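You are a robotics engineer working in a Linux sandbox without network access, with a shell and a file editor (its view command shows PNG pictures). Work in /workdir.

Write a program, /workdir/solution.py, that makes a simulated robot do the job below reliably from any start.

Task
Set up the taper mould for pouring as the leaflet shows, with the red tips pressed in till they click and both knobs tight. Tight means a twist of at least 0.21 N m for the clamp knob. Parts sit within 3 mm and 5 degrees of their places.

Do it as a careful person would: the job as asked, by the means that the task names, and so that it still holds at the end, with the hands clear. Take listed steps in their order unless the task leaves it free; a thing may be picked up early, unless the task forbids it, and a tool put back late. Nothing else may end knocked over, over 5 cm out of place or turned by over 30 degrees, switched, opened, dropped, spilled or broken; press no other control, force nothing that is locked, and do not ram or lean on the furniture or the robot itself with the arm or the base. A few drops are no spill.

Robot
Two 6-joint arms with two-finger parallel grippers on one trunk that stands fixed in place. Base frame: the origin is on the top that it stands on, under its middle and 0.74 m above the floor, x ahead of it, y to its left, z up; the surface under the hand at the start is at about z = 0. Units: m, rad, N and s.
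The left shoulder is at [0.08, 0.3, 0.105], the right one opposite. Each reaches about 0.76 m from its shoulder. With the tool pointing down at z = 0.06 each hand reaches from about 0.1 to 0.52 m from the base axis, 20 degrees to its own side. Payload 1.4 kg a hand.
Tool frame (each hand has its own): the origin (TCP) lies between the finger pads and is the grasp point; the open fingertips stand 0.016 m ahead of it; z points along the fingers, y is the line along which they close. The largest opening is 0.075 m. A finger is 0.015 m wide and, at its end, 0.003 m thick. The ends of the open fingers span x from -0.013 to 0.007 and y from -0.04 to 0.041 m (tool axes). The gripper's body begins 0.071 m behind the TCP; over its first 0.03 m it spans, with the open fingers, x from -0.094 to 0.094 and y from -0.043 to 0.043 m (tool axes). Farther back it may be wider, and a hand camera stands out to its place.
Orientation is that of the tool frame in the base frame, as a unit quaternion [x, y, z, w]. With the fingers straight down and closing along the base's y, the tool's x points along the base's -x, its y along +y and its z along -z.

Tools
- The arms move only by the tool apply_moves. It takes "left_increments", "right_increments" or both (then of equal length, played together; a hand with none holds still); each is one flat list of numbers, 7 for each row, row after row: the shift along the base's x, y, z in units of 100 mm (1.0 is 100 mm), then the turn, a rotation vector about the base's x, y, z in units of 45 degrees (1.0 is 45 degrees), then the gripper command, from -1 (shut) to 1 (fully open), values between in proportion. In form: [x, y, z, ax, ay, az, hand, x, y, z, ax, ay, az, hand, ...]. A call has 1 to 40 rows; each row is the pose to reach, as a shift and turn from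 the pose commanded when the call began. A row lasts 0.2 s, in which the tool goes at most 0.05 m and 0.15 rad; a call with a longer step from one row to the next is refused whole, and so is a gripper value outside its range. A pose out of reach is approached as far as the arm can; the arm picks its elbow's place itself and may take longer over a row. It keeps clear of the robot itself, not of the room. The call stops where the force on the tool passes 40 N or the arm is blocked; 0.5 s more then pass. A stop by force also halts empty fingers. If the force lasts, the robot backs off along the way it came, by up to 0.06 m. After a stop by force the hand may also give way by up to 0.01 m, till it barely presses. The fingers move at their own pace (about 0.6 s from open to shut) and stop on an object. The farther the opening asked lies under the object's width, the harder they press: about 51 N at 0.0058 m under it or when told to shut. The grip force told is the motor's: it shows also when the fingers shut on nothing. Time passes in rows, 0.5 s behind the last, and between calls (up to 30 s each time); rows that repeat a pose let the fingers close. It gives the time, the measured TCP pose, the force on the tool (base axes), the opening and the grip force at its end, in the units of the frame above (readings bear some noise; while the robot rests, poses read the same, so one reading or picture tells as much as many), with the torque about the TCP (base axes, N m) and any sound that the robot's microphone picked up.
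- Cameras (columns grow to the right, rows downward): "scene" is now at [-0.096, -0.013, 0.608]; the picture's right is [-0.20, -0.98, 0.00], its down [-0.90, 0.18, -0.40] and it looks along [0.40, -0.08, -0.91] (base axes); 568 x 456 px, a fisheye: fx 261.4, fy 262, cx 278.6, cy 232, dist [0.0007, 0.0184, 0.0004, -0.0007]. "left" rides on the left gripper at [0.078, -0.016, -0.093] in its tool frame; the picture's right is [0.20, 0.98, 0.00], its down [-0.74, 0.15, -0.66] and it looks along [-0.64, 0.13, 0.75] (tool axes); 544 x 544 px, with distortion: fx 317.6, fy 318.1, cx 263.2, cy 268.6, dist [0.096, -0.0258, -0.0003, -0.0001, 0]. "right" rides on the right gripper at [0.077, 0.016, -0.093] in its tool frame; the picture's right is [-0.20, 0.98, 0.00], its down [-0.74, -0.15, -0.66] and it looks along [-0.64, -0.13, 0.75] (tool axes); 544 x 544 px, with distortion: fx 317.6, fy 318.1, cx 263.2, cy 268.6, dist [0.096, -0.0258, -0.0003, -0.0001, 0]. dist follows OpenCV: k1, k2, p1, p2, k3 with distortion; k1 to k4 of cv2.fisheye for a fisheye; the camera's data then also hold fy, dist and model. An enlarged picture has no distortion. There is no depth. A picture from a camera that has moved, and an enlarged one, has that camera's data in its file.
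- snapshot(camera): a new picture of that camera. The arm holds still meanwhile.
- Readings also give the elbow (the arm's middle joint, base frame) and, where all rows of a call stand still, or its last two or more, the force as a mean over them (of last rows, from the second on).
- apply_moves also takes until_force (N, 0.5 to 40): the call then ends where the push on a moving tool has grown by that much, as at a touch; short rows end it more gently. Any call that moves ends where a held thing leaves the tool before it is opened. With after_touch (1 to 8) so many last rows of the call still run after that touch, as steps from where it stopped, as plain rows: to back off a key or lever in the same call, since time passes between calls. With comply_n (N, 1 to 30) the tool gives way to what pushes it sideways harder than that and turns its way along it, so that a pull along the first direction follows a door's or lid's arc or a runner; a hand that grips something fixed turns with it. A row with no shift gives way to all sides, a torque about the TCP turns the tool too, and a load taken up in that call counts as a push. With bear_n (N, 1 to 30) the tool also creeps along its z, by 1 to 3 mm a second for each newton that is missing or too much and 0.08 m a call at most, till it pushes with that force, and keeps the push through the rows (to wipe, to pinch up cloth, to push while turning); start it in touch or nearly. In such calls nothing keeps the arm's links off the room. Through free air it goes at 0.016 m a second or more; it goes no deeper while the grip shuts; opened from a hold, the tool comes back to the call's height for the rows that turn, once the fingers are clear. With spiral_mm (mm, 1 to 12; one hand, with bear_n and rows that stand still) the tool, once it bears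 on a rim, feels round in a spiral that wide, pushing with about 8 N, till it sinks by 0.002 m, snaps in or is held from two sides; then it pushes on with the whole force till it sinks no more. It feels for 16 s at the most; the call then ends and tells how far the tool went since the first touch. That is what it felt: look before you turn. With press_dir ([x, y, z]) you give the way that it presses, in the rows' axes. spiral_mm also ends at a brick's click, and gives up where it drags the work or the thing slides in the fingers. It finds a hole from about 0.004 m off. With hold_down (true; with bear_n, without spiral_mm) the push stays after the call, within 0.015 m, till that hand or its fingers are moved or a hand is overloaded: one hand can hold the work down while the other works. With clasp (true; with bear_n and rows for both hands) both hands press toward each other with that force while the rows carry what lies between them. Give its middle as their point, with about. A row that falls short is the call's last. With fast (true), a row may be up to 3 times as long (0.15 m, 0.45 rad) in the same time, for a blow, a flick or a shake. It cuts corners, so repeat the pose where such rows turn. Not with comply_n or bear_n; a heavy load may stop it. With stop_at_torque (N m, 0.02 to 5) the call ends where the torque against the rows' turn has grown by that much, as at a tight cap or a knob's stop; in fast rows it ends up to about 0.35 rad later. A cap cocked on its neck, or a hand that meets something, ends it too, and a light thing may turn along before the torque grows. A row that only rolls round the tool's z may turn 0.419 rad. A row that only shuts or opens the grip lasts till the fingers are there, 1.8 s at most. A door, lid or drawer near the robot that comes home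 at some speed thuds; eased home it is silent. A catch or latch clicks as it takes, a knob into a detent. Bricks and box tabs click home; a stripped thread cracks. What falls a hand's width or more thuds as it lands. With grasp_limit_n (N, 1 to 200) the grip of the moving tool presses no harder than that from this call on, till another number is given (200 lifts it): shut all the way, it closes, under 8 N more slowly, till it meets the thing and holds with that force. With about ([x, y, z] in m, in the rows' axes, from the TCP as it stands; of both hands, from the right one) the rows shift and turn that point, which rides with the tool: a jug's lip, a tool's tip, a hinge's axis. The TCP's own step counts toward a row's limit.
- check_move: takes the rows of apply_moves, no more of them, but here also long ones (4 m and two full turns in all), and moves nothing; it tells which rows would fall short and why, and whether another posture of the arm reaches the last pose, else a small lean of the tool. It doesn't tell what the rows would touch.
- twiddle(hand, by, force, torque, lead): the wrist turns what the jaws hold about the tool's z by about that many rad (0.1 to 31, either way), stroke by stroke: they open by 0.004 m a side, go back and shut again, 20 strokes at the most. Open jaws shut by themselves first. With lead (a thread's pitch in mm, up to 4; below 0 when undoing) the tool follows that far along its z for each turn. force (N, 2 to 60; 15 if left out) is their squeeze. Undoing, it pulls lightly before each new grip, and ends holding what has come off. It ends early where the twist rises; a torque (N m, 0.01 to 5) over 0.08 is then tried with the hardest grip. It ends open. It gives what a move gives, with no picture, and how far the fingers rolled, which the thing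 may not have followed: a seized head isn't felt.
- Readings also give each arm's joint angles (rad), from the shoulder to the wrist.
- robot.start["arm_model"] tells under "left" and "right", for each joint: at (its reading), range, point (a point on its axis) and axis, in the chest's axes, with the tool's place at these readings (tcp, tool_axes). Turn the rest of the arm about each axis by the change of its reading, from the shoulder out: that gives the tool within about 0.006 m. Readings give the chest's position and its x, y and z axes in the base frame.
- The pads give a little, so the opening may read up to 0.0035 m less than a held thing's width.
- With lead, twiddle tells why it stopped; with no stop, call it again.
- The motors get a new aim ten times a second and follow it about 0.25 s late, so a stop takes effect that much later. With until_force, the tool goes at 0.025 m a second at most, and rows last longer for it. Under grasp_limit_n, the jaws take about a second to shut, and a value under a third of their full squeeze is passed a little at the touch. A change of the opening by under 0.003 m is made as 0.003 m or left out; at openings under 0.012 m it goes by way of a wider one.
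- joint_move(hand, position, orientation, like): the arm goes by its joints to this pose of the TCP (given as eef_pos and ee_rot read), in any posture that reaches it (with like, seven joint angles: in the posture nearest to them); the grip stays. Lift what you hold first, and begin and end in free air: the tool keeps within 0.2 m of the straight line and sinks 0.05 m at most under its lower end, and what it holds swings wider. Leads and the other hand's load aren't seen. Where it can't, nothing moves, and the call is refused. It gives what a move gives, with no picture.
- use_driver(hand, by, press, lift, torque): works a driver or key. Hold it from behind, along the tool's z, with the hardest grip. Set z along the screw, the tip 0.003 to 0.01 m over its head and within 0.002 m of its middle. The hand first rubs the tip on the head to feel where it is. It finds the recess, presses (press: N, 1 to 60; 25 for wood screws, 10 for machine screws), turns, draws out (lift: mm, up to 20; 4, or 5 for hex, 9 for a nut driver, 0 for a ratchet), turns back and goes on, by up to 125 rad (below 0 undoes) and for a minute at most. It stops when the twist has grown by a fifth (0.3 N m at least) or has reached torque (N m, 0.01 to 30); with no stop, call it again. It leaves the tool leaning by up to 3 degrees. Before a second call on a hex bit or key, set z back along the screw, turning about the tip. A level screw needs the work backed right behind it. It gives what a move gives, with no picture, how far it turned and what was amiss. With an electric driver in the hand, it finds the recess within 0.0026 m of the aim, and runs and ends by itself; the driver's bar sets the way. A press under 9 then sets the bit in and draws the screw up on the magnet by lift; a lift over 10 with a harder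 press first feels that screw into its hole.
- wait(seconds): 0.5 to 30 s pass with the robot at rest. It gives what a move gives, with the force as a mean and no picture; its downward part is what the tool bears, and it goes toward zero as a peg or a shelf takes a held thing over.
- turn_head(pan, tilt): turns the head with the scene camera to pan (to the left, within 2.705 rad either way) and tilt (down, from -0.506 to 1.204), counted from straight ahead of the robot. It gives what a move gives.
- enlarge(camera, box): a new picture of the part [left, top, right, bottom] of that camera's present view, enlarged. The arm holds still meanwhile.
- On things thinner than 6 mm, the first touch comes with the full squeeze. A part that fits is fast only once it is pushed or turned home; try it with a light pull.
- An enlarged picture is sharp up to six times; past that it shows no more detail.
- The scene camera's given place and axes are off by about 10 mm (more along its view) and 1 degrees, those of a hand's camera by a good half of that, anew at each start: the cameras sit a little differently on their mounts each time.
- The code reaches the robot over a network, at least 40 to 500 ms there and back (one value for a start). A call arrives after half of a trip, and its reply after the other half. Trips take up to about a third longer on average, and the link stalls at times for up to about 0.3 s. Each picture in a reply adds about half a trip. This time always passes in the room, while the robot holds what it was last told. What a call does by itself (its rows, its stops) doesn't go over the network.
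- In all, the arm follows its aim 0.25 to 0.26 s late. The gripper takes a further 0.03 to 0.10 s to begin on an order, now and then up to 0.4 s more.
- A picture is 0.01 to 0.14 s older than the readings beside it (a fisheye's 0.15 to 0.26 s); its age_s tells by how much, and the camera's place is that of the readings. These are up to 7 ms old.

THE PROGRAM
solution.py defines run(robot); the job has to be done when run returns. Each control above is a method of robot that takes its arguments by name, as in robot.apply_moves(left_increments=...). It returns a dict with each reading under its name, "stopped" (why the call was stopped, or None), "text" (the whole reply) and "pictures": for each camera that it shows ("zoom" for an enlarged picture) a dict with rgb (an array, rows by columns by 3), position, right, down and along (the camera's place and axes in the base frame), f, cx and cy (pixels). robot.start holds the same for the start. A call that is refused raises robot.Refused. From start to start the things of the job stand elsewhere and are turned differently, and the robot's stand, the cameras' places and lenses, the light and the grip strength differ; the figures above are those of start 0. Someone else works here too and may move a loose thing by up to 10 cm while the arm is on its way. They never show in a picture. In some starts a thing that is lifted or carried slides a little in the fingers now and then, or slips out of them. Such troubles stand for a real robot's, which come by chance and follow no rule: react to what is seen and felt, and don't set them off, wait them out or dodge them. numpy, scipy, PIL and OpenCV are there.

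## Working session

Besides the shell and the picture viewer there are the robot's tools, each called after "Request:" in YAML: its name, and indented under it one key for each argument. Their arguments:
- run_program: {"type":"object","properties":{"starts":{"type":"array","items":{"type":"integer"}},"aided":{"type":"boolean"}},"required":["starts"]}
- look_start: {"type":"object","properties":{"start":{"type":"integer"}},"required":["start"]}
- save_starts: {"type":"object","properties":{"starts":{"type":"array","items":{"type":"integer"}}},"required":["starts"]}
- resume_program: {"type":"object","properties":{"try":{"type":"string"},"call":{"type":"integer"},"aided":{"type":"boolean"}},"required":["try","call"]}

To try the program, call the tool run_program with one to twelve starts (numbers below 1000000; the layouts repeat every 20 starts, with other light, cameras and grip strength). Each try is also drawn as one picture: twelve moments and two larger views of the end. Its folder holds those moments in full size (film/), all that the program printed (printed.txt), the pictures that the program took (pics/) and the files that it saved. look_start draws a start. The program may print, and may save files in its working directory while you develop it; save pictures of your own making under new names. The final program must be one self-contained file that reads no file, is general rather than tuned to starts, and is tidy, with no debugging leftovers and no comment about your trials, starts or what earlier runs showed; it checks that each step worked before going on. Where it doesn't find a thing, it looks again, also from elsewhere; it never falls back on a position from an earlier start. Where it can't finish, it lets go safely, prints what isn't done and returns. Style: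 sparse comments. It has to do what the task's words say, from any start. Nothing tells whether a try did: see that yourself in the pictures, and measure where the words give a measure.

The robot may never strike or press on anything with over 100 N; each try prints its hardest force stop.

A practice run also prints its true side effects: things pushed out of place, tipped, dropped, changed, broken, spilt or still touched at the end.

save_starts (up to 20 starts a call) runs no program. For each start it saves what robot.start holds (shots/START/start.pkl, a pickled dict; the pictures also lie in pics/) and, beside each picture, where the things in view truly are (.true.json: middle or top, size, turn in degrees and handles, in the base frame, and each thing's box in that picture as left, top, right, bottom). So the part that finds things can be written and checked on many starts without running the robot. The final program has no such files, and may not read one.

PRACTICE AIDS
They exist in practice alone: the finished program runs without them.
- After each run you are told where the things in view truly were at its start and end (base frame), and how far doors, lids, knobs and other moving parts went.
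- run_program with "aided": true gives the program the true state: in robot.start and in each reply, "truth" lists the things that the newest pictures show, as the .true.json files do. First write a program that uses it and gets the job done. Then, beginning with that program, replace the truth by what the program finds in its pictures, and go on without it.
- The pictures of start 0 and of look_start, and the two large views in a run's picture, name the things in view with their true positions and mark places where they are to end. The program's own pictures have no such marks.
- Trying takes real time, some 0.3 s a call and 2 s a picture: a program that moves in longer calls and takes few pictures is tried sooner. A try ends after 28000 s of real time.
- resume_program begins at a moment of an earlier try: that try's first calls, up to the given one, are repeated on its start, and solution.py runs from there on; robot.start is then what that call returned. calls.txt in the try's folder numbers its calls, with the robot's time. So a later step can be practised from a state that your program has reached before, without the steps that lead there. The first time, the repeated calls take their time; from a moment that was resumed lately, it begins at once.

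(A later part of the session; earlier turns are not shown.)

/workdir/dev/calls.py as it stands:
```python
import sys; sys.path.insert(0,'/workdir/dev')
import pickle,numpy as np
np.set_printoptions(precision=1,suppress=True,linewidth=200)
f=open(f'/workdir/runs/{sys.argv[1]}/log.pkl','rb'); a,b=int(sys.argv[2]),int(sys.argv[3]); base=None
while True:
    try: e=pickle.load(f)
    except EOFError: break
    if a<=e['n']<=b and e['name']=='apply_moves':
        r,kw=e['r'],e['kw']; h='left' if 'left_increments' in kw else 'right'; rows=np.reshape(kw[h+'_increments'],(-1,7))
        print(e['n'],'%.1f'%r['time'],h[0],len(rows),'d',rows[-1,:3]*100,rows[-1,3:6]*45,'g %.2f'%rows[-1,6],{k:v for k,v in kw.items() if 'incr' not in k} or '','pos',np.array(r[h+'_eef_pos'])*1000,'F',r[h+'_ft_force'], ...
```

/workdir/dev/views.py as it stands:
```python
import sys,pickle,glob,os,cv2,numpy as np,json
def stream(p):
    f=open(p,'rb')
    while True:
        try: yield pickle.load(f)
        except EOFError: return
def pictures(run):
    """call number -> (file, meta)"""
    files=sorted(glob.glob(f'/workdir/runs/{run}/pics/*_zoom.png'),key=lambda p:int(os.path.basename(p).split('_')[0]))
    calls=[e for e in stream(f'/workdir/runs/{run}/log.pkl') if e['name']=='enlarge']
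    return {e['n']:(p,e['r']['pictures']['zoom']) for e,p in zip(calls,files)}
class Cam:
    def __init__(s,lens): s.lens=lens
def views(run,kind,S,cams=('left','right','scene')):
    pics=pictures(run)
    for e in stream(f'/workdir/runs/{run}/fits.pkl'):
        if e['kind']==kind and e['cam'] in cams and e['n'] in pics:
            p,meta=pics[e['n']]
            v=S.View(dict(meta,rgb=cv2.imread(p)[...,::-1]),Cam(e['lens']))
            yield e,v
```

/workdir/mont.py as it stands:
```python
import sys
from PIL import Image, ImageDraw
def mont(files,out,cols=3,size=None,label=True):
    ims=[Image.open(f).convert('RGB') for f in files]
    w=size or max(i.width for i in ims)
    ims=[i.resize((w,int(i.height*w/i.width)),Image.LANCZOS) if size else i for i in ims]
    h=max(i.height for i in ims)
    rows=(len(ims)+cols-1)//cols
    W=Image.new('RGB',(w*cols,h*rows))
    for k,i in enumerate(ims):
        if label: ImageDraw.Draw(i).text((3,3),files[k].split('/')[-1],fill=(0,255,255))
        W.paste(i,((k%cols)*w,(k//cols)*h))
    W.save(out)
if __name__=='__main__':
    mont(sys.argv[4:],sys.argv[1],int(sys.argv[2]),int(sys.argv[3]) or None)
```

View /tmp/m.png

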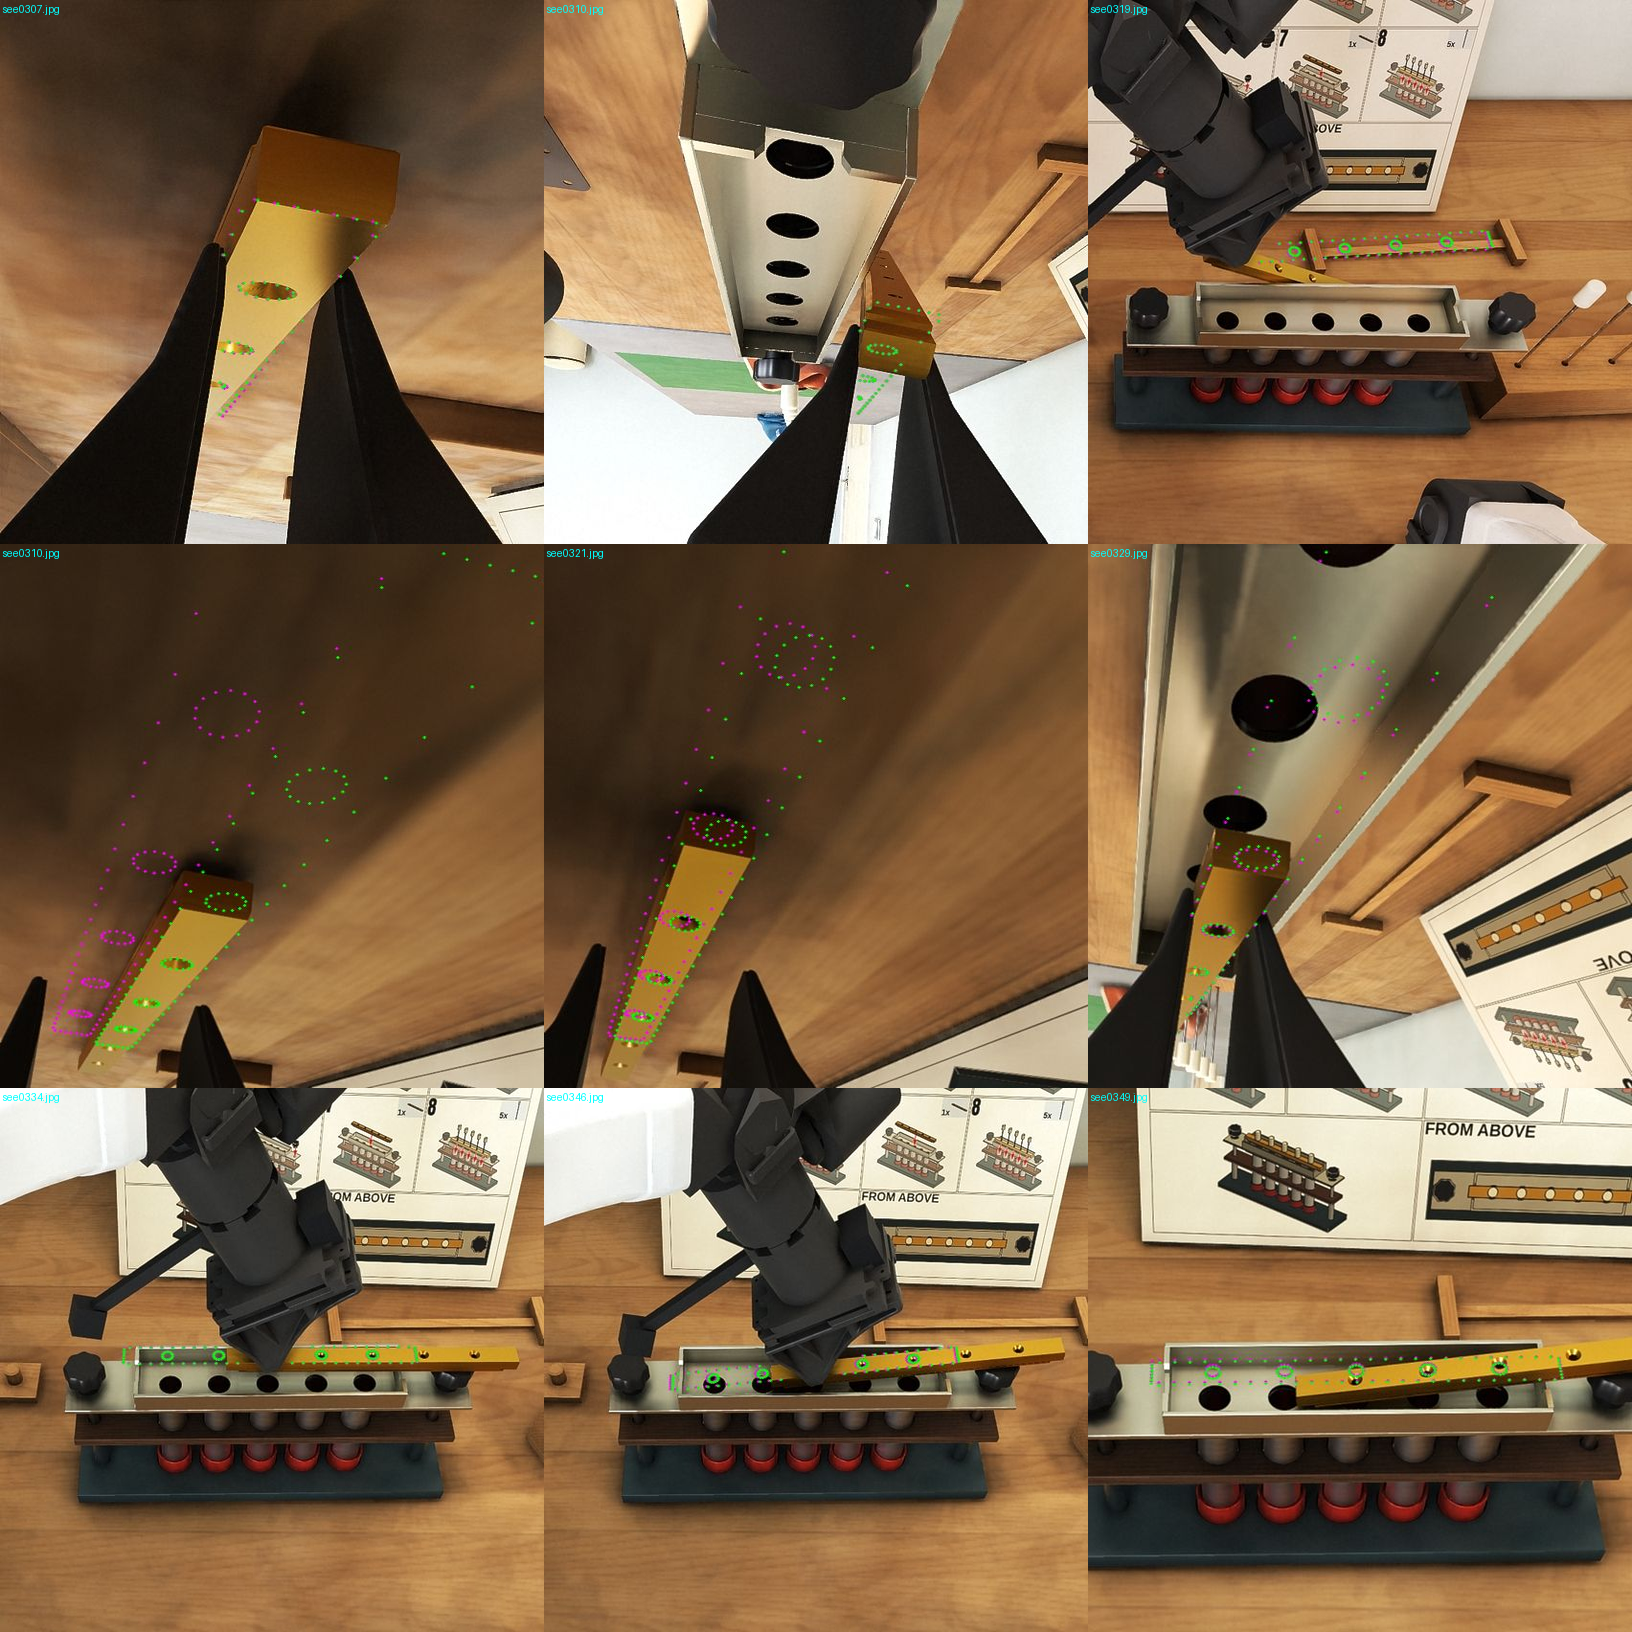

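```bash
cd /workdir && cat > dev/slips.py <<'E'
import sys,glob,pickle,numpy as np
from views import stream
for d in sorted(glob.glob('/workdir/runs/0*_start*')):
    try: es=list(stream(d+'/log.pkl'))
    except Exception as e: continue
    for i,e in enumerate(es):
        r=e['r']
        if 'left the tool' in str(r.get('text','')):
            h='left' if 'left_increments' in e['kw'] else 'right'
            j=i
            while j>0 and 'grasp_limit_n' not in es[j]['kw']: j-=1
            print(d[-12:],len(es),e['n'],'t=%.0f'%r['time'],h,r[h+'_eef_pos'],'grip at',es[j]['n'],'t=%.0f'%es[j]['r']['time'],es[j]['r'][h+'_eef_pos'],es[j]['r'][h+'_finger_gap'],es[j]['kw'].get('grasp_limit_n'),[l for l in r['text'].splitlines() if l.startswith(('heard','stopped'))])
E
cd dev && python3 slips.py | cut -c1-260; ls -d ../runs/0*_start* | wc -l
```

```text
/027_start32 215 170 t=212 left [0.0973, 0.4339, 0.0524] grip at 169 t=210 [0.0963, 0.4362, 0.0441] 0.024 28 ['stopped in row 1 (left hand): the held thing left the tool; the commanded pose is now the measured one']
/033_start51 1118 484 t=666 left [0.4058, 0.1054, 0.1218] grip at 481 t=662 [0.437, 0.1937, 0.0248] 0.0518 45 ['stopped in row 4 (left hand): the held thing left the tool; the commanded pose is now the measured one']
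/033_start58 726 288 t=352 left [0.3316, 0.1267, 0.0444] grip at 284 t=341 [-0.0091, 0.1869, 0.0372] 0.0275 14 ['heard: thud', 'stopped in row 7 (left hand): the held thing left the tool; the commanded pose is now the measured one']
84
```

```bash
cd /workdir && sed -n 612,640p runs/033_start50/notes.txt | cut -c1-200; python3 dev/calls.py 033_start50 603 614 2>&1 | cut -c1-260; sed -n 745,797p runs/033_start50/notes.txt | cut -c1-200;  sed -n 566,604p runs/033_start42/notes.txt | cut -c1-200
```

```text
[598 778s]   see#272 left knob n=108 shown=1.00 share=0.83 chi=1 [ 0.1  0.  -0. ] [0.2 0.3 0.3]
[598 778s]   knob at [-148.06   -0.02  124.96] reckoned 124.97577479754767
[599 785s] stroke 11 z 124.98 yaw -68 [2.7, -2.0, 0.6] 0.07 31.7 
[601 796s] stroke 12 z 124.51 yaw -67 [0.6, -0.6, -0.6] 0.02 31.9 
[603 806s] stroke 13 z 124.04 yaw 28 [1.8, -1.4, 1.5] 0.09 31.9 
[603 806s] SCREWED False 123.90024292008898 turned 1794.1365738072136
[605 810s] ==== PLAN knob right cost 2.4 lean 30 0.148
[605 810s] travel left tries 0 cost 12 rows 12 hit 0.0
[606 814s] travel right tries 0 cost 22 rows 19 hit 0.0
[608 819s]   see#273 right knob n=106 shown=1.00 share=0.45 chi=8 [-0.3  4.  -0.7] [0.4 0.3 0. ]
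[608 819s]     knob [110.4 -92.   12.2] yaw 9.3 tilt 0.0 sd [1.4 0.3 0.1]
[610 822s]   see#274 right knob n=107 shown=1.00 share=0.36 chi=4 [-0.1 -1.7 -0.3] [-0.1 -0.1  0.1]
[610 822s] at grip [0.82 0.89 0.53]
[611 824s] shut 0.2 0.1
[611 824s] !!!! TROUBLE the knob is not gripped
[613 828s] travel right tries 0 cost 21 rows 17 hit 0.0
[615 832s]   see#275 scene base n=666 shown=1.00 share=0.81 chi=1 [-0.1 -0.   0.1] [ 0. -0.  0.]
[617 832s]   see#276 scene pin block n=301 shown=1.00 share=0.96 chi=2 [-0.   0.1  0. ] [ 0. -0.  0.]
[619 832s]   see#277 scene knob n=90 shown=1.00 share=0.13 chi=1 [ 0.  0. -0.] [-0.   0.   0.2]
[619 832s]   see#278 scene knob n=90 shown=1.00 share=0.39 chi=5 [ 6.1  6.2 -0. ] [-0.   0.   0.9]
[620 832s]   see#279 scene bridge n=107 shown=0.78 share=0.95 chi=1 [-0.2  0.1 -0.1] [-0.  0. -0.]
[629 832s]   see#280 scene knob n=90 shown=1.00 share=0.13 chi=1 [-0.  0. -0.] [-0.  -0.   0.2]
[629 832s]   see#281 scene knob n=91 shown=1.00 share=0.36 chi=6 [6.6 6.5 0. ] [ 0.  -0.   0.3]
[630 832s]   see#282 scene knob n=91 shown=1.00 share=0.36 chi=1 [-1.3 -0.3 -0. ] [ 0.  -0.   3.5]
[632 832s]   see#283 scene knob n=67 shown=0.67 share=0.33 chi=1 [ 0.4 -0.2 -0. ] [-0.   0.   7.8]
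[633 832s]   see#284 scene knob n=66 shown=0.65 share=0.30 chi=1 [-0.9 -1.   0. ] [-0.   0.  10.6]
[634 832s] travel left tries 0 cost 5 rows 5 hit 0.0
[635 840s] travel right tries 0 cost 6 rows 6 hit 0.0
[645 842s]   see#285 scene knob n=91 shown=1.00 share=0.42 chi=1 [ 6.3  6.1 -0. ] [ 0. -0.  7.]
603 806.3 l 14 d [-3.4  0.1  0.4] [  1.2  -0.6 -40.2] g -1.00 {'stop_at_torque': 0.2, 'grasp_limit_n': 30} pos [241.6 406.4 153. ] F [1.8, -1.4, 1.5] M [0.09, 0.09, 0.09] gap 31.9 29.4 
604 808.0 l 5 d [-1.8  1.8  1.1] [  1.7   0.2 -27.8] g 0.15  pos [239.1 406.8 155.6] F [0.9, -0.6, 0.1] M [0.02, 0.03, 0.02] gap 43.0 0.1 
605 810.0 l 7 d [-15.9 -10.4  34.7] [ 0.  -0.   0.1] g 0.15  pos [224.8 398.2 185.2] F [-0.8, -0.5, -3.3] M [0.04, -0.05, -0.02] gap 43.0 0.1 
606 814.0 l 14 d [  67.7 -101.6  384.8] [ 20.  -81.6 -23.6] g 0.15  pos [297.6 295.9 567.2] F [-0.1, 1.5, -1.8] M [0.03, 0.02, -0.05] gap 43.0 0.0 
607 819.2 r 21 d [-209.   196.6 -490. ] [-23.7  75.9  26.9] g 0.25  pos [ 101.5 -116.5   52.9] F [0.7, 0.4, 1.6] M [-0.09, 0.02, 0.03] gap 47.0 0.1 
609 821.5 r 7 d [ 14.2   9.8 -29.6] [ 0.1  1.  -0.3] g 0.25  pos [ 115.8 -105.    23. ] F [-0.9, 0.7, 0.7] M [-0.03, -0.01, -0.02] gap 47.0 0.1 
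611 824.4 r 2 d [0. 0. 0.] [0. 0. 0.] g -1.00 {'grasp_limit_n': 30} pos [ 115.4 -105.8   21.3] F [-1.1, 0.9, 0.9] M [-0.05, 0.01, 0.0] gap 0.2 0.1 
612 825.2 r 1 d [-0.3  1.8  1.7] [ 0.5 -0.  -0. ] g -1.00  pos [ 114.6 -105.6   21.6] F [0.4, 0.9, 0.3] M [-0.03, -0.01, -0.01] gap 0.2 0.0 
613 827.7 r 8 d [-14.3  -6.7  35.4] [ 1.1 -0.6  0.2] g -0.67  pos [ 100.  -114.5   51.8] F [-0.1, 0.0, -1.4] M [0.01, 0.04, 0.06] gap 12.2 0.1 
614 832.3 r 19 d [ 205.1 -199.7  491.5] [ 21.9 -76.8 -26.6] g -0.67  pos [ 308.3 -312.1  543.6] F [0.6, 0.5, -2.1] M [0.03, 0.0, 0.02] gap 12.2 0.0 
[837 1061s]   see#354 right knob n=37 shown=0.36 share=0.12 chi=1 [ 6.9 -4.3  0.2] [ 0.  -0.   6.3]
[838 1061s]   see#355 right knob n=67 shown=0.68 share=0.15 chi=14 [-5.5 51.2 -0.7] [ 0.1 -0.1 12.8]
[839 1061s]   see#356 right knob n=14 shown=0.15 share=0.41 chi=0 [ 0.2 -0.5 -0.1] [-0.   0.  -1.4]
[840 1061s] !!!! TROUBLE no knob is found
[840 1061s] travel right tries 0 cost 22 rows 22 hit 0.0
[842 1069s]   see#357 scene base n=666 shown=1.00 share=0.81 chi=1 [-0.1 -0.   0.1] [ 0. -0.  0.]
[844 1069s]   see#358 scene pin block n=301 shown=1.00 share=0.97 chi=2 [0.  0.1 0. ] [ 0. -0.  0.]
[846 1069s]   see#359 scene bridge n=107 shown=0.78 share=0.96 chi=1 [-0.  0. -0.] [-0.  0. -0.]
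[855 1069s]   see#360 scene knob n=91 shown=1.00 share=0.35 chi=1 [6.4 6.7 0. ] [ 0.  -0.  -0.5]
[855 1069s]   see#361 scene knob n=90 shown=1.00 share=0.43 chi=1 [6.3 5.4 0. ] [  0.    0.  -11.1]
[856 1069s]   see#362 scene knob n=91 shown=1.00 share=0.43 chi=1 [-1.4 -1.4  0. ] [ 0.  -0.  -4.2]
[858 1069s]   see#363 scene knob n=66 shown=0.66 share=0.36 chi=1 [ 0.6 -0.6 -0. ] [-0.   0.   6.9]
[859 1069s]   see#364 scene knob n=61 shown=0.61 share=0.32 chi=3 [-0.9  2.   0. ] [-0.   0.  20.2]
[860 1069s] travel left tries 0 cost 5 rows 5 hit 0.0
[861 1076s] travel right tries 0 cost 6 rows 6 hit 0.0
[871 1078s]   see#365 scene knob n=91 shown=1.00 share=0.42 chi=2 [ 6.3  6.1 -0. ] [0.  0.  7.2]
[871 1078s]   see#366 scene knob n=91 shown=1.00 share=0.41 chi=1 [6.7 6.1 0. ] [0.  0.  6.5]
[872 1078s]   see#367 scene knob n=91 shown=1.00 share=0.40 chi=0 [-0.6  0.3  0. ] [ 0.  -0.  -3.1]
[875 1078s]   see#368 scene knob n=56 shown=0.56 share=0.25 chi=3 [-3.1  3.   0. ] [ -0.    0.  -21.3]
[875 1078s] travel left tries 0 cost 11 rows 11 hit 0.0
[876 1085s] travel right tries 0 cost 11 rows 11 hit 0.0
[886 1088s]   see#369 scene knob n=90 shown=1.00 share=0.45 chi=1 [6.3 5.3 0. ] [  0.    0.  -10.2]
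[886 1088s] ==== PLAN knob left cost 4.3 lean 20 0.148
[886 1088s] travel right tries 0 cost 6 rows 6 hit 0.0
[887 1093s] travel left tries 1 cost 43 rows 31 hit 0.0
[890 1102s]   see#370 left knob n=102 shown=1.00 share=0.43 chi=2 [ 1.   0.6 -0.7] [ 0.1 -0.1 -0.1]
[890 1102s]   see#371 left knob n=101 shown=1.00 share=0.42 chi=2 [ 1.3  1.7 -0.8] [ -0.4   0.2 -14.2]
[890 1102s] !!!! TROUBLE the knob is not where it was
[890 1102s] travel left tries 1 cost 31 rows 27 hit 0.0
[892 1109s]   see#372 scene base n=666 shown=1.00 share=0.81 chi=1 [-0.1 -0.   0.1] [ 0. -0.  0.]
[894 1109s]   see#373 scene pin block n=301 shown=1.00 share=0.97 chi=2 [0.  0.1 0. ] [ 0. -0.  0.]
[896 1109s]   see#374 scene bridge n=107 shown=0.78 share=0.96 chi=1 [-0.  0. -0.] [-0.  0. -0.]
[905 1109s]   see#375 scene knob n=91 shown=1.00 share=0.52 chi=1 [ 0.  0. -0.] [ 0.  -0.   0.2]
[905 1109s] ==== PLAN knob right cost 2.8 lean 30 0.148
[905 1109s] travel right tries 1 cost 23 rows 19 hit 0.0
[907 1118s]   see#376 right knob n=106 shown=1.00 share=0.34 chi=9 [1.5 3.  1.8] [ 0.5 -0.3 -0.2]
[907 1118s]   see#377 right knob n=105 shown=1.00 share=0.41 chi=3 [ 3.7  4.8 -0.1] [-0.1 -0.1 -8.4]
[907 1118s] !!!! TROUBLE the knob is not where it was
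[907 1118s] travel right tries 1 cost 21 rows 17 hit 0.0
[909 1124s]   see#378 scene base n=666 shown=1.00 share=0.81 chi=1 [-0.1 -0.   0.1] [ 0. -0.  0.]
[911 1124s]   see#379 scene pin block n=301 shown=1.00 share=0.97 chi=2 [0.  0.1 0. ] [ 0. -0.  0.]
[913 1124s]   see#380 scene bridge n=107 shown=0.78 share=0.96 chi=1 [-0.  0. -0.] [-0.  0. -0.]
[922 1124s]   see#381 scene knob n=91 shown=1.00 share=0.47 chi=1 [-0.1 -0.1 -0. ] [ 0. -0. -0.]
[922 1124s] ==== PLAN knob left cost 5.8 lean 20 0.148
[922 1124s] travel left tries 1 cost 40 rows 28 hit 0.0
[924 1134s]   see#382 left knob n=102 shown=1.00 share=0.40 chi=7 [ 1.1  1.7 -1.7] [ 0.4 -0.1  0.1]
[924 1134s]   see#383 left knob n=101 shown=1.00 share=0.51 chi=1 [ 1.6  2.5 -0.8] [ 0.4  0.4 -7.6]
[924 1134s] !!!! TROUBLE the knob is not where it was
[924 1134s] travel left tries 2 cost 28 rows 24 hit 0.0
[926 1141s]   see#384 scene base n=666 shown=1.00 share=0.82 chi=1 [-0. -0.  0.] [ 0. -0.  0.]
[928 1141s]   see#385 scene pin block n=301 shown=1.00 share=0.96 chi=2 [0. 0. 0.] [ 0. -0.  0.]
[930 1141s]   see#386 scene bridge n=107 shown=0.78 share=0.96 chi=1 [-0.  0. -0.] [-0.  0. -0.]
[930 1141s] !!!! STOPPED too many troubles
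[485 790s] released [ 0.3  0.2 -0.7] [ 0.1  0.1 -0.2] F [-0.3, -0.8, -0.8] Mz 0.05 gap 59.8  true [0.346, 0.062, 0.13] [0.116, 0.144] 0
[485 790s] SEATED trough 
[485 790s] travel left tries 0 cost 18 rows 16 hit 0.0
[487 796s]   see#250 scene base n=613 shown=1.00 share=0.79 chi=6 [-0.   0.  -0.2] [-0.1 -0.1 -0. ]
[488 796s]   see#251 scene trough n=313 shown=0.93 share=0.93 chi=1 [ 0.   0.  -0.4] [ 0.4 -0.  -0.2]
[488 796s] INSPECT trough True [ 0.03  0.   -0.44] True true [0.346, 0.062, 0.13] [0.116, 0.144] 0
[488 796s] ==== PLAN knob left cost 2.0 lean 38 0.148
[488 796s] travel left tries 0 cost 20 rows 20 hit 0.0
[490 804s]   see#252 left knob n=106 shown=1.00 share=0.07 chi=4 [ 1.7 -0.3  1.8] [-0.2 -0.2 -0. ]
[490 804s]   see#253 left knob n=102 shown=0.94 share=0.16 chi=15 [14.   4.4  3.6] [ 0.2 -0.  -5. ]
[490 804s] !!!! TROUBLE the knob is not where it was
[490 804s] travel left tries 0 cost 19 rows 19 hit 0.0
[492 810s]   see#254 scene base n=613 shown=1.00 share=0.79 chi=6 [-0.   0.  -0.2] [-0.1 -0.1 -0. ]
[494 810s]   see#255 scene pin block n=305 shown=1.00 share=0.99 chi=2 [0.  0.1 0.1] [ 0.  0. -0.]
[496 810s]   see#256 scene knob n=102 shown=1.00 share=0.77 chi=1 [0.1 0.1 0. ] [0. 0. 0.]
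[497 810s]   see#257 scene bridge n=138 shown=1.00 share=0.95 chi=1 [-0.  -0.  -0.1] [-0. -0.  0.]
[506 810s]   see#258 scene knob n=101 shown=1.00 share=0.01 chi=0 [-0. -0. -0.] [ 0. -0.  0.]
[506 810s]   see#259 scene knob n=101 shown=1.00 share=0.05 chi=2 [-1.8  5.  -0. ] [-0.  -0.   0.2]
[507 810s]   see#260 scene knob n=102 shown=1.00 share=0.79 chi=2 [0.4 0.1 0. ] [  0.    0.  -18.2]
[507 810s] ==== PLAN knob right cost 16.3 lean 46 0.148
[507 810s] travel right tries 0 cost 14 rows 13 hit 0.0
[509 826s]   see#261 right knob n=108 shown=1.00 share=0.48 chi=7 [ 1.5  3.9 -0.3] [ 0.5 -0.1  0.2]
[509 826s]     knob [ 403.1 -442.9   12.2] yaw -18.5 tilt 0.0 sd [0.7 0.7 0.1]
[511 829s]   see#262 right knob n=109 shown=1.00 share=0.67 chi=6 [-0.8 -0.1 -1.4] [ 0.   0.3 -0. ]
[511 829s] at grip [ 1.48 -0.62 -0.47]
[513 832s]   see#263 right knob n=110 shown=1.00 share=0.62 chi=0 [-0.   0.   0.1] [-0.   0.  -0.1]
[513 832s] at grip [-0.47  1.17  0.14]
[514 834s] shut 32.0 28.4
[516 836s]   see#264 right knob n=103 shown=0.94 share=0.74 chi=4 [ 4.2 -2.  -0.5] [0.1 0.  0. ]
[516 836s] in hand [ 2.59  0.16 -2.24] [-0.15 -0.49 -0.21] gap 32.0
[516 836s] travel right tries 0 cost 5 rows 4 hit 0.0
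[519 842s]   lower 0 [-0.2  1.2 -0.2] [ 0.   0.  -0.1] F [0.5, 0.5, 1.0] Mz 0.02 gap 32.0 
[520 844s]   lower 0 [ 2.5 -0.6 -0.4] [-0.5 -0.7 -0. ] F [-0.9, 0.4, 2.0] Mz 0.0 gap 32.0 
[522 848s] !!!! TROUBLE the knob can't be put in as it is held
[522 848s] travel right tries 0 cost 14 rows 13 hit 0.0
[524 852s]   see#265 scene base n=613 shown=1.00 share=0.79 chi=5 [-0.   0.  -0.2] [-0.1 -0.1 -0. ]
[526 852s]   see#266 scene pin block n=305 shown=1.00 share=0.99 chi=2 [0.  0.1 0.1] [ 0.  0. -0.]
[528 852s]   see#267 scene knob n=102 shown=1.00 share=0.78 chi=1 [0. 0. 0.] [0. 0. 0.]
[529 852s]   see#268 scene knob n=103 shown=1.00 share=0.87 chi=1 [-0.6  1.5 -0. ] [0.  0.  0.1]
```

```bash
cd /workdir && R=runs/033_start50; Q=runs/033_start42; python3 mont.py /tmp/m.png 3 544 $R/see0273.jpg $R/see0274.jpg $R/see0277.jpg $R/see0282.jpg $R/see0283.jpg $R/see0370.jpg $R/see0377.jpg $Q/see0261.jpg $Q/see0264.jpg; grep -n "knob" $R/notes.txt | head -20 | cut -c1-200
```

```text
13:[24 10s]   see#12 scene knob n=99 shown=1.00 share=0.76 chi=0 [-0.3 -1.5  0. ] [-0.   0.  -2.5]
14:[25 10s]   see#13 scene knob n=90 shown=1.00 share=0.77 chi=3 [-0.9  0.5  0. ] [-0.  -0.   8.6]
33:[25 10s]     knob [146.8 241.5  12.3] yaw -2.5 tilt 0.0 sd [3.7 3.6 0.1]
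34:[25 10s]     knob [107.1 -89.5  12.3] yaw 8.6 tilt 0.0 sd [5.  3.7 0.1]
248:[302 254s] ==== RELAY knob left 7.758108314667043 [0.16 0.16] 0.0
250:[304 287s]   see#113 left knob n=87 shown=1.00 share=0.70 chi=2 [-1.3  0.6 -0.1] [ 0.1  0.2 -0. ]
251:[304 287s]     knob [145.2 239.7  12.2] yaw -1.8 tilt 0.0 sd [0.5 0.6 0.1]
252:[306 290s]   see#114 left knob n=90 shown=1.00 share=0.70 chi=1 [ 0.3 -0.1 -0. ] [-0.  -0.  -0.1]
255:[309 293s]   see#115 left knob n=88 shown=0.97 share=0.72 chi=3 [-0.4  0.5  0.1] [-0.2  0.1  0. ]
567:[548 629s] ==== PLAN knob left cost 2.4 lean 30 -0.148
569:[550 635s]   see#254 left knob n=106 shown=1.00 share=0.62 chi=2 [0.4 1.6 0.2] [ 0.1 -0.1 -0. ]
570:[550 635s]     knob [160.5 159.   12.3] yaw -150.0 tilt 0.0 sd [1.  0.7 0.1]
571:[552 638s]   see#255 left knob n=107 shown=1.00 share=0.46 chi=1 [ 0.1 -0.2  0.1] [-0.  -0.  -0.1]
574:[555 641s]   see#256 left knob n=102 shown=0.94 share=0.49 chi=1 [ 0.6 -0.6  0.4] [-0.1 -0.1 -0. ]
579:[558 646s]   see#258 left knob n=102 shown=0.94 share=0.81 chi=2 [-0.3  0.2 -0.3] [-0.1 -0.1 -0.1]
580:[559 646s]   see#259 left knob n=102 shown=0.94 share=0.78 chi=0 [-0. -0.  0.] [ 0. -0. -0.]
582:[560 646s]   see#261 scene knob n=51 shown=0.48 share=0.64 chi=1 [ 0.  -0.1  0.1] [ 0. -0.  0.]
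587:[564 651s]   see#263 left knob n=103 shown=0.95 share=0.80 chi=2 [ 0.1  0.  -0.5] [-0.3 -0.7  0.1]
588:[565 651s]   see#264 left knob n=102 shown=0.94 share=0.78 chi=1 [ 0.1 -0.1  0.1] [-0.  -0.2  0.1]
590:[566 651s]   see#266 scene knob n=50 shown=0.47 share=0.70 chi=2 [-0.2  0.   0.1] [-0.  -0.1  0.1]
```

View /tmp/m.png

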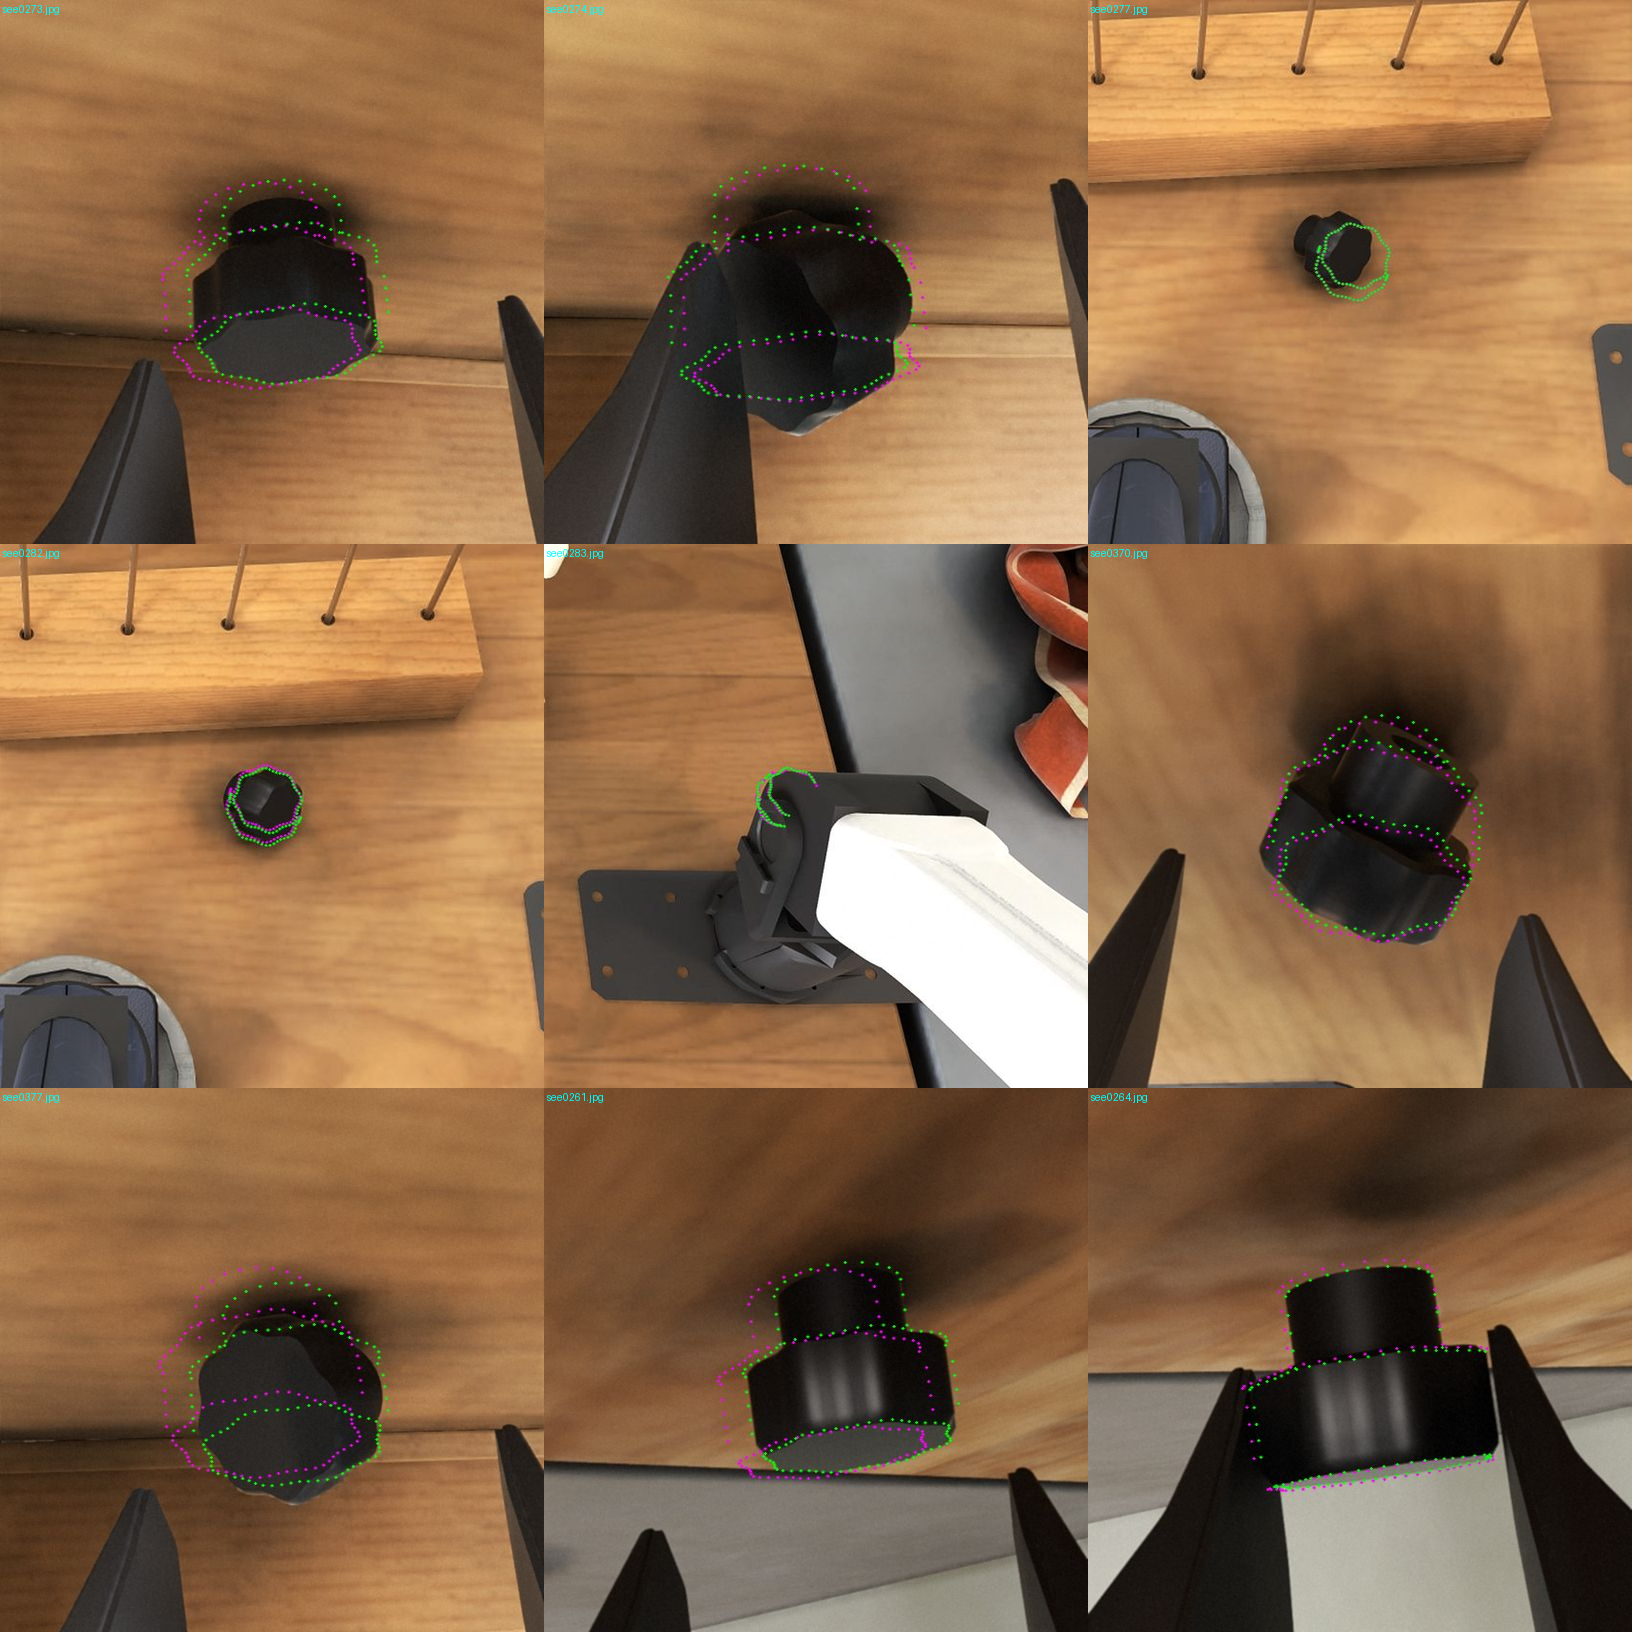

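```bash
cd /workdir && cat > dev/truth.py <<'E'
import sys,numpy as np
from views import stream
run,name=sys.argv[1:3]
last=None
for e in stream(f'/workdir/runs/{run}/log.pkl'):
    t=e['r'].get('truth')
    if t:
        t=t['things'] if isinstance(t,dict) else t
        cur=[(tuple(x['centre']),x['tilt'],x['yaw']) for x in t if name in x['name']]
        if cur and cur!=last and (len(sys.argv)<4 or int(sys.argv[3])<=e['n']<=int(sys.argv[4])): print(e['n'],e['name'],e['kw'].get('camera',''),cur)
        if cur: last=cur
E
cd dev; python3 truth.py 033_start50 knob | head -40; sed -n 225,262p ../runs/033_start58/notes.txt | cut -c1-200; python3 calls.py 033_start58 278 292 | cut -c1-250
```

```text
[203 285s]   see#107 left base n=51 shown=0.12 share=0.69 chi=7 [-0.2  0.1 -0.4] [0.  0.1 0.1]
[203 285s]   see#108 left tip n=32 shown=0.56 share=0.77 chi=2 [-0.1 -0.1  0.1] [ 0.1  0.3 -0. ]
[204 285s]   see#109 scene base n=311 shown=0.73 share=0.74 chi=1 [-0.   0.1 -0. ] [ 0. -0.  0.]
[204 285s] down [-0.1  0.1 -0.2] [ 1.1  1.3 -0.1] F [-0.5, -1.1, 0.3] Mz 0.0 gap 30.3 
[206 289s]   see#110 left tip n=41 shown=0.72 share=0.82 chi=0 [ 0.1 -0.2  0.6] [-0.   0.2 -0. ]
[206 289s] released [ 0.  -0.1  0.4] [ 1.   1.5 -0.1] F [0.1, 0.0, -0.7] Mz 0.0 gap 39.1 
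[206 289s] SEATED tip 
[210 289s] ==== PLAN tip left cost 10.6 lean 10 0.08
[211 289s] barred left [ 1.51 -0.67  2.64  1.22  0.88 -1.65] [0.57]
[212 289s] barred left [ 2.77 -0.61  2.61  1.24  2.21  1.76] [0.47]
[212 289s] travel left tries 0 cost 18 rows 18 hit 0.0
[226 300s] barred left [ 2.56 -0.69  2.6   1.17  2.08  1.5 ] [0.44]
[227 300s] barred left [ 1.73 -0.6   2.58  1.22  1.02 -1.69] [0.4]
[276 300s] ==== RELAY tip left 7.858369990716536 [0.32 0.12] 0.0
[276 300s] travel left tries 0 cost 29 rows 29 hit 0.0
[279 333s]   see#111 left tip n=57 shown=1.00 share=0.72 chi=3 [-0.2 -1.3  0.5] [-0.2  0.   0. ]
[279 333s]     tip [ -9.1 197.5  12. ] yaw 0.0 tilt 0.0 sd [0.4 0.3 0.1] true [  0. 198.  12.] 78.0 0
[281 336s]   see#112 left tip n=57 shown=1.00 share=0.72 chi=2 [ 0.1 -0.6  0.2] [-0.1 -0.   0. ]
[281 336s] at grip [ 0.04 -1.05  2.06]
[283 338s]   see#113 left tip n=57 shown=1.00 share=0.77 chi=1 [-0.  -0.1  0.1] [-0.  0.  0.]
[283 338s] at grip [-0.15 -0.78  1.2 ]
[284 341s] shut 27.5 11.7
[286 342s]   see#114 left tip n=39 shown=0.68 share=0.56 chi=0 [-0.1  0.1  0.1] [0.2 0.5 0. ]
[286 342s] in hand [0.1  0.03 1.99] [ 0.07  0.82 -0.17] gap 27.5 true [-0.001, 0.199, 0.024] [0.012, 0.036] 0
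[286 342s] travel left tries 0 cost 45 rows 32 hit 0.0
[288 352s] STOPPED left ['heard: thud', 'stopped in row 7 (left hand): the held thing left the tool; the commanded pose is now the measured one']
[288 352s] !!!! TROUBLE the arm was stopped
[288 352s] LOST tip [0.32 0.12 0.03] [([0.326, 0.035, 0.016], 90), ([0.197, 0.216, 0.021], 4)]
[290 356s] travel left tries 0 cost 16 rows 16 hit 0.0
[292 360s]   see#115 scene base n=428 shown=1.00 share=0.73 chi=1 [-0.   0.1 -0. ] [ 0. -0. -0.]
[293 360s]   see#116 scene tube rack n=362 shown=1.00 share=0.96 chi=2 [-0.1 -0.  -0.1] [-0.  0.  0.]
[294 360s]   see#117 scene pin block n=305 shown=1.00 share=0.41 chi=1 [ 0.1 -0.  -0.1] [0. 0. 0.]
[294 360s]   see#118 scene pin block n=305 shown=1.00 share=0.42 chi=1 [ 0.2 -0.  -0.1] [0.  0.  0.1]
[296 360s]   see#119 scene brace n=291 shown=0.99 share=0.69 chi=2 [ 0.1 -0.2  0.1] [ 0. -0.  0.]
[297 360s]   see#120 scene trough n=340 shown=1.00 share=0.92 chi=4 [-0.  -0.2 -0. ] [-0.1  0.1 -0. ]
[298 360s]   see#121 scene knob n=91 shown=1.00 share=0.78 chi=4 [-0.1 -0.1 -0. ] [ 0.  -0.   0.2]
[299 360s]   see#122 scene knob n=92 shown=1.00 share=0.76 chi=2 [ 0. -0.  0.] [-0.  -0.  -0.1]
[300 360s]   see#123 scene bridge n=138 shown=1.00 share=0.93 chi=1 [-0.  0. -0.] [-0.  0. -0.]
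278 333.3 l 6 d [  -9.6   -2.3 -162.7] [ 23.4 -25.9  -1.5] g 0.25  pos [ -7.2 185.9  75.1] F [-0.2, -0.7, 0.1] M [0.02, 0.02, -0.01] gap 47.3 0.0 
280 335.8 l 7 d [ -2.6   1.  -36. ] [0.3 0.5 0.2] g 0.25  pos [ -9.4 186.9  36.9] F [1.1, -0.2, 1.0] M [0.0, -0.02, -0.01] gap 47.3 0.1 
282 338.4 l 8 d [ 0.8 -1.6  1.3] [-0.4 -0.3 -0. ] g 0.25  pos [ -9.5 186.3  38. ] F [0.6, 0.9, 0.8] M [0.07, -0.05, -0.05] gap 47.3 0.0 
284 340.9 l 2 d [0. 0. 0.] [0. 0. 0.] g -1.00 {'grasp_limit_n': 14} pos [ -9.1 186.9  37.2] F [-1.1, -0.2, 1.0] M [0.05, -0.03, 0.01] gap 27.5 11.7 
285 342.2 l 3 d [ 0.  -0.4 16.3] [-0.2  0.3  0.2] g -1.00  pos [ -8.  187.4  49.2] F [-0.7, -1.1, -0.9] M [-0.02, 0.03, -0.02] gap 27.5 11.7 
287 349.0 l 27 d [301.2 -78.6 163.1] [-13.   13.2 164. ] g -1.00  pos [290.4 108.4 215.5] F [-2.4, 2.3, -3.4] M [0.01, -0.01, -0.06] gap 27.5 11.5 
288 352.3 l 7 d [  39.6   18.5 -176. ] [ 7.1 11.4 14.4] g -1.00  pos [331.6 126.7  44.4] F [0.5, -0.3, 0.1] M [0.02, 0.0, 0.01] gap 0.0 17.9 stopped in row 7 (left hand): the held thing left the tool; the commanded pose is now the measured one
289 353.1 l 1 d [-0.4 -2.4  0.8] [-0.2 -0.   0.1] g -1.00  pos [330.8 125.4  44.5] F [-1.8, 1.8, 0.0] M [0.01, -0.01, -0.04] gap 0.0 17.7 
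290 355.6 l 8 d [ 0.7  0.8 39.2] [-0.2 -0.3 -0. ] g -0.68  pos [331.3 126.4  78.1] F [0.1, 0.5, -1.0] M [-0.03, -0.01, 0.03] gap 11.9 0.1 
291 360.1 l 18 d [-46.9 187.6 488.8] [ -10.  -114.3   11.4] g -0.68  pos [285.2 313.4 572.5] F [-0.1, -1.0, 0.3] M [0.01, 0.01, 0.04] gap 11.9 0.1 
```

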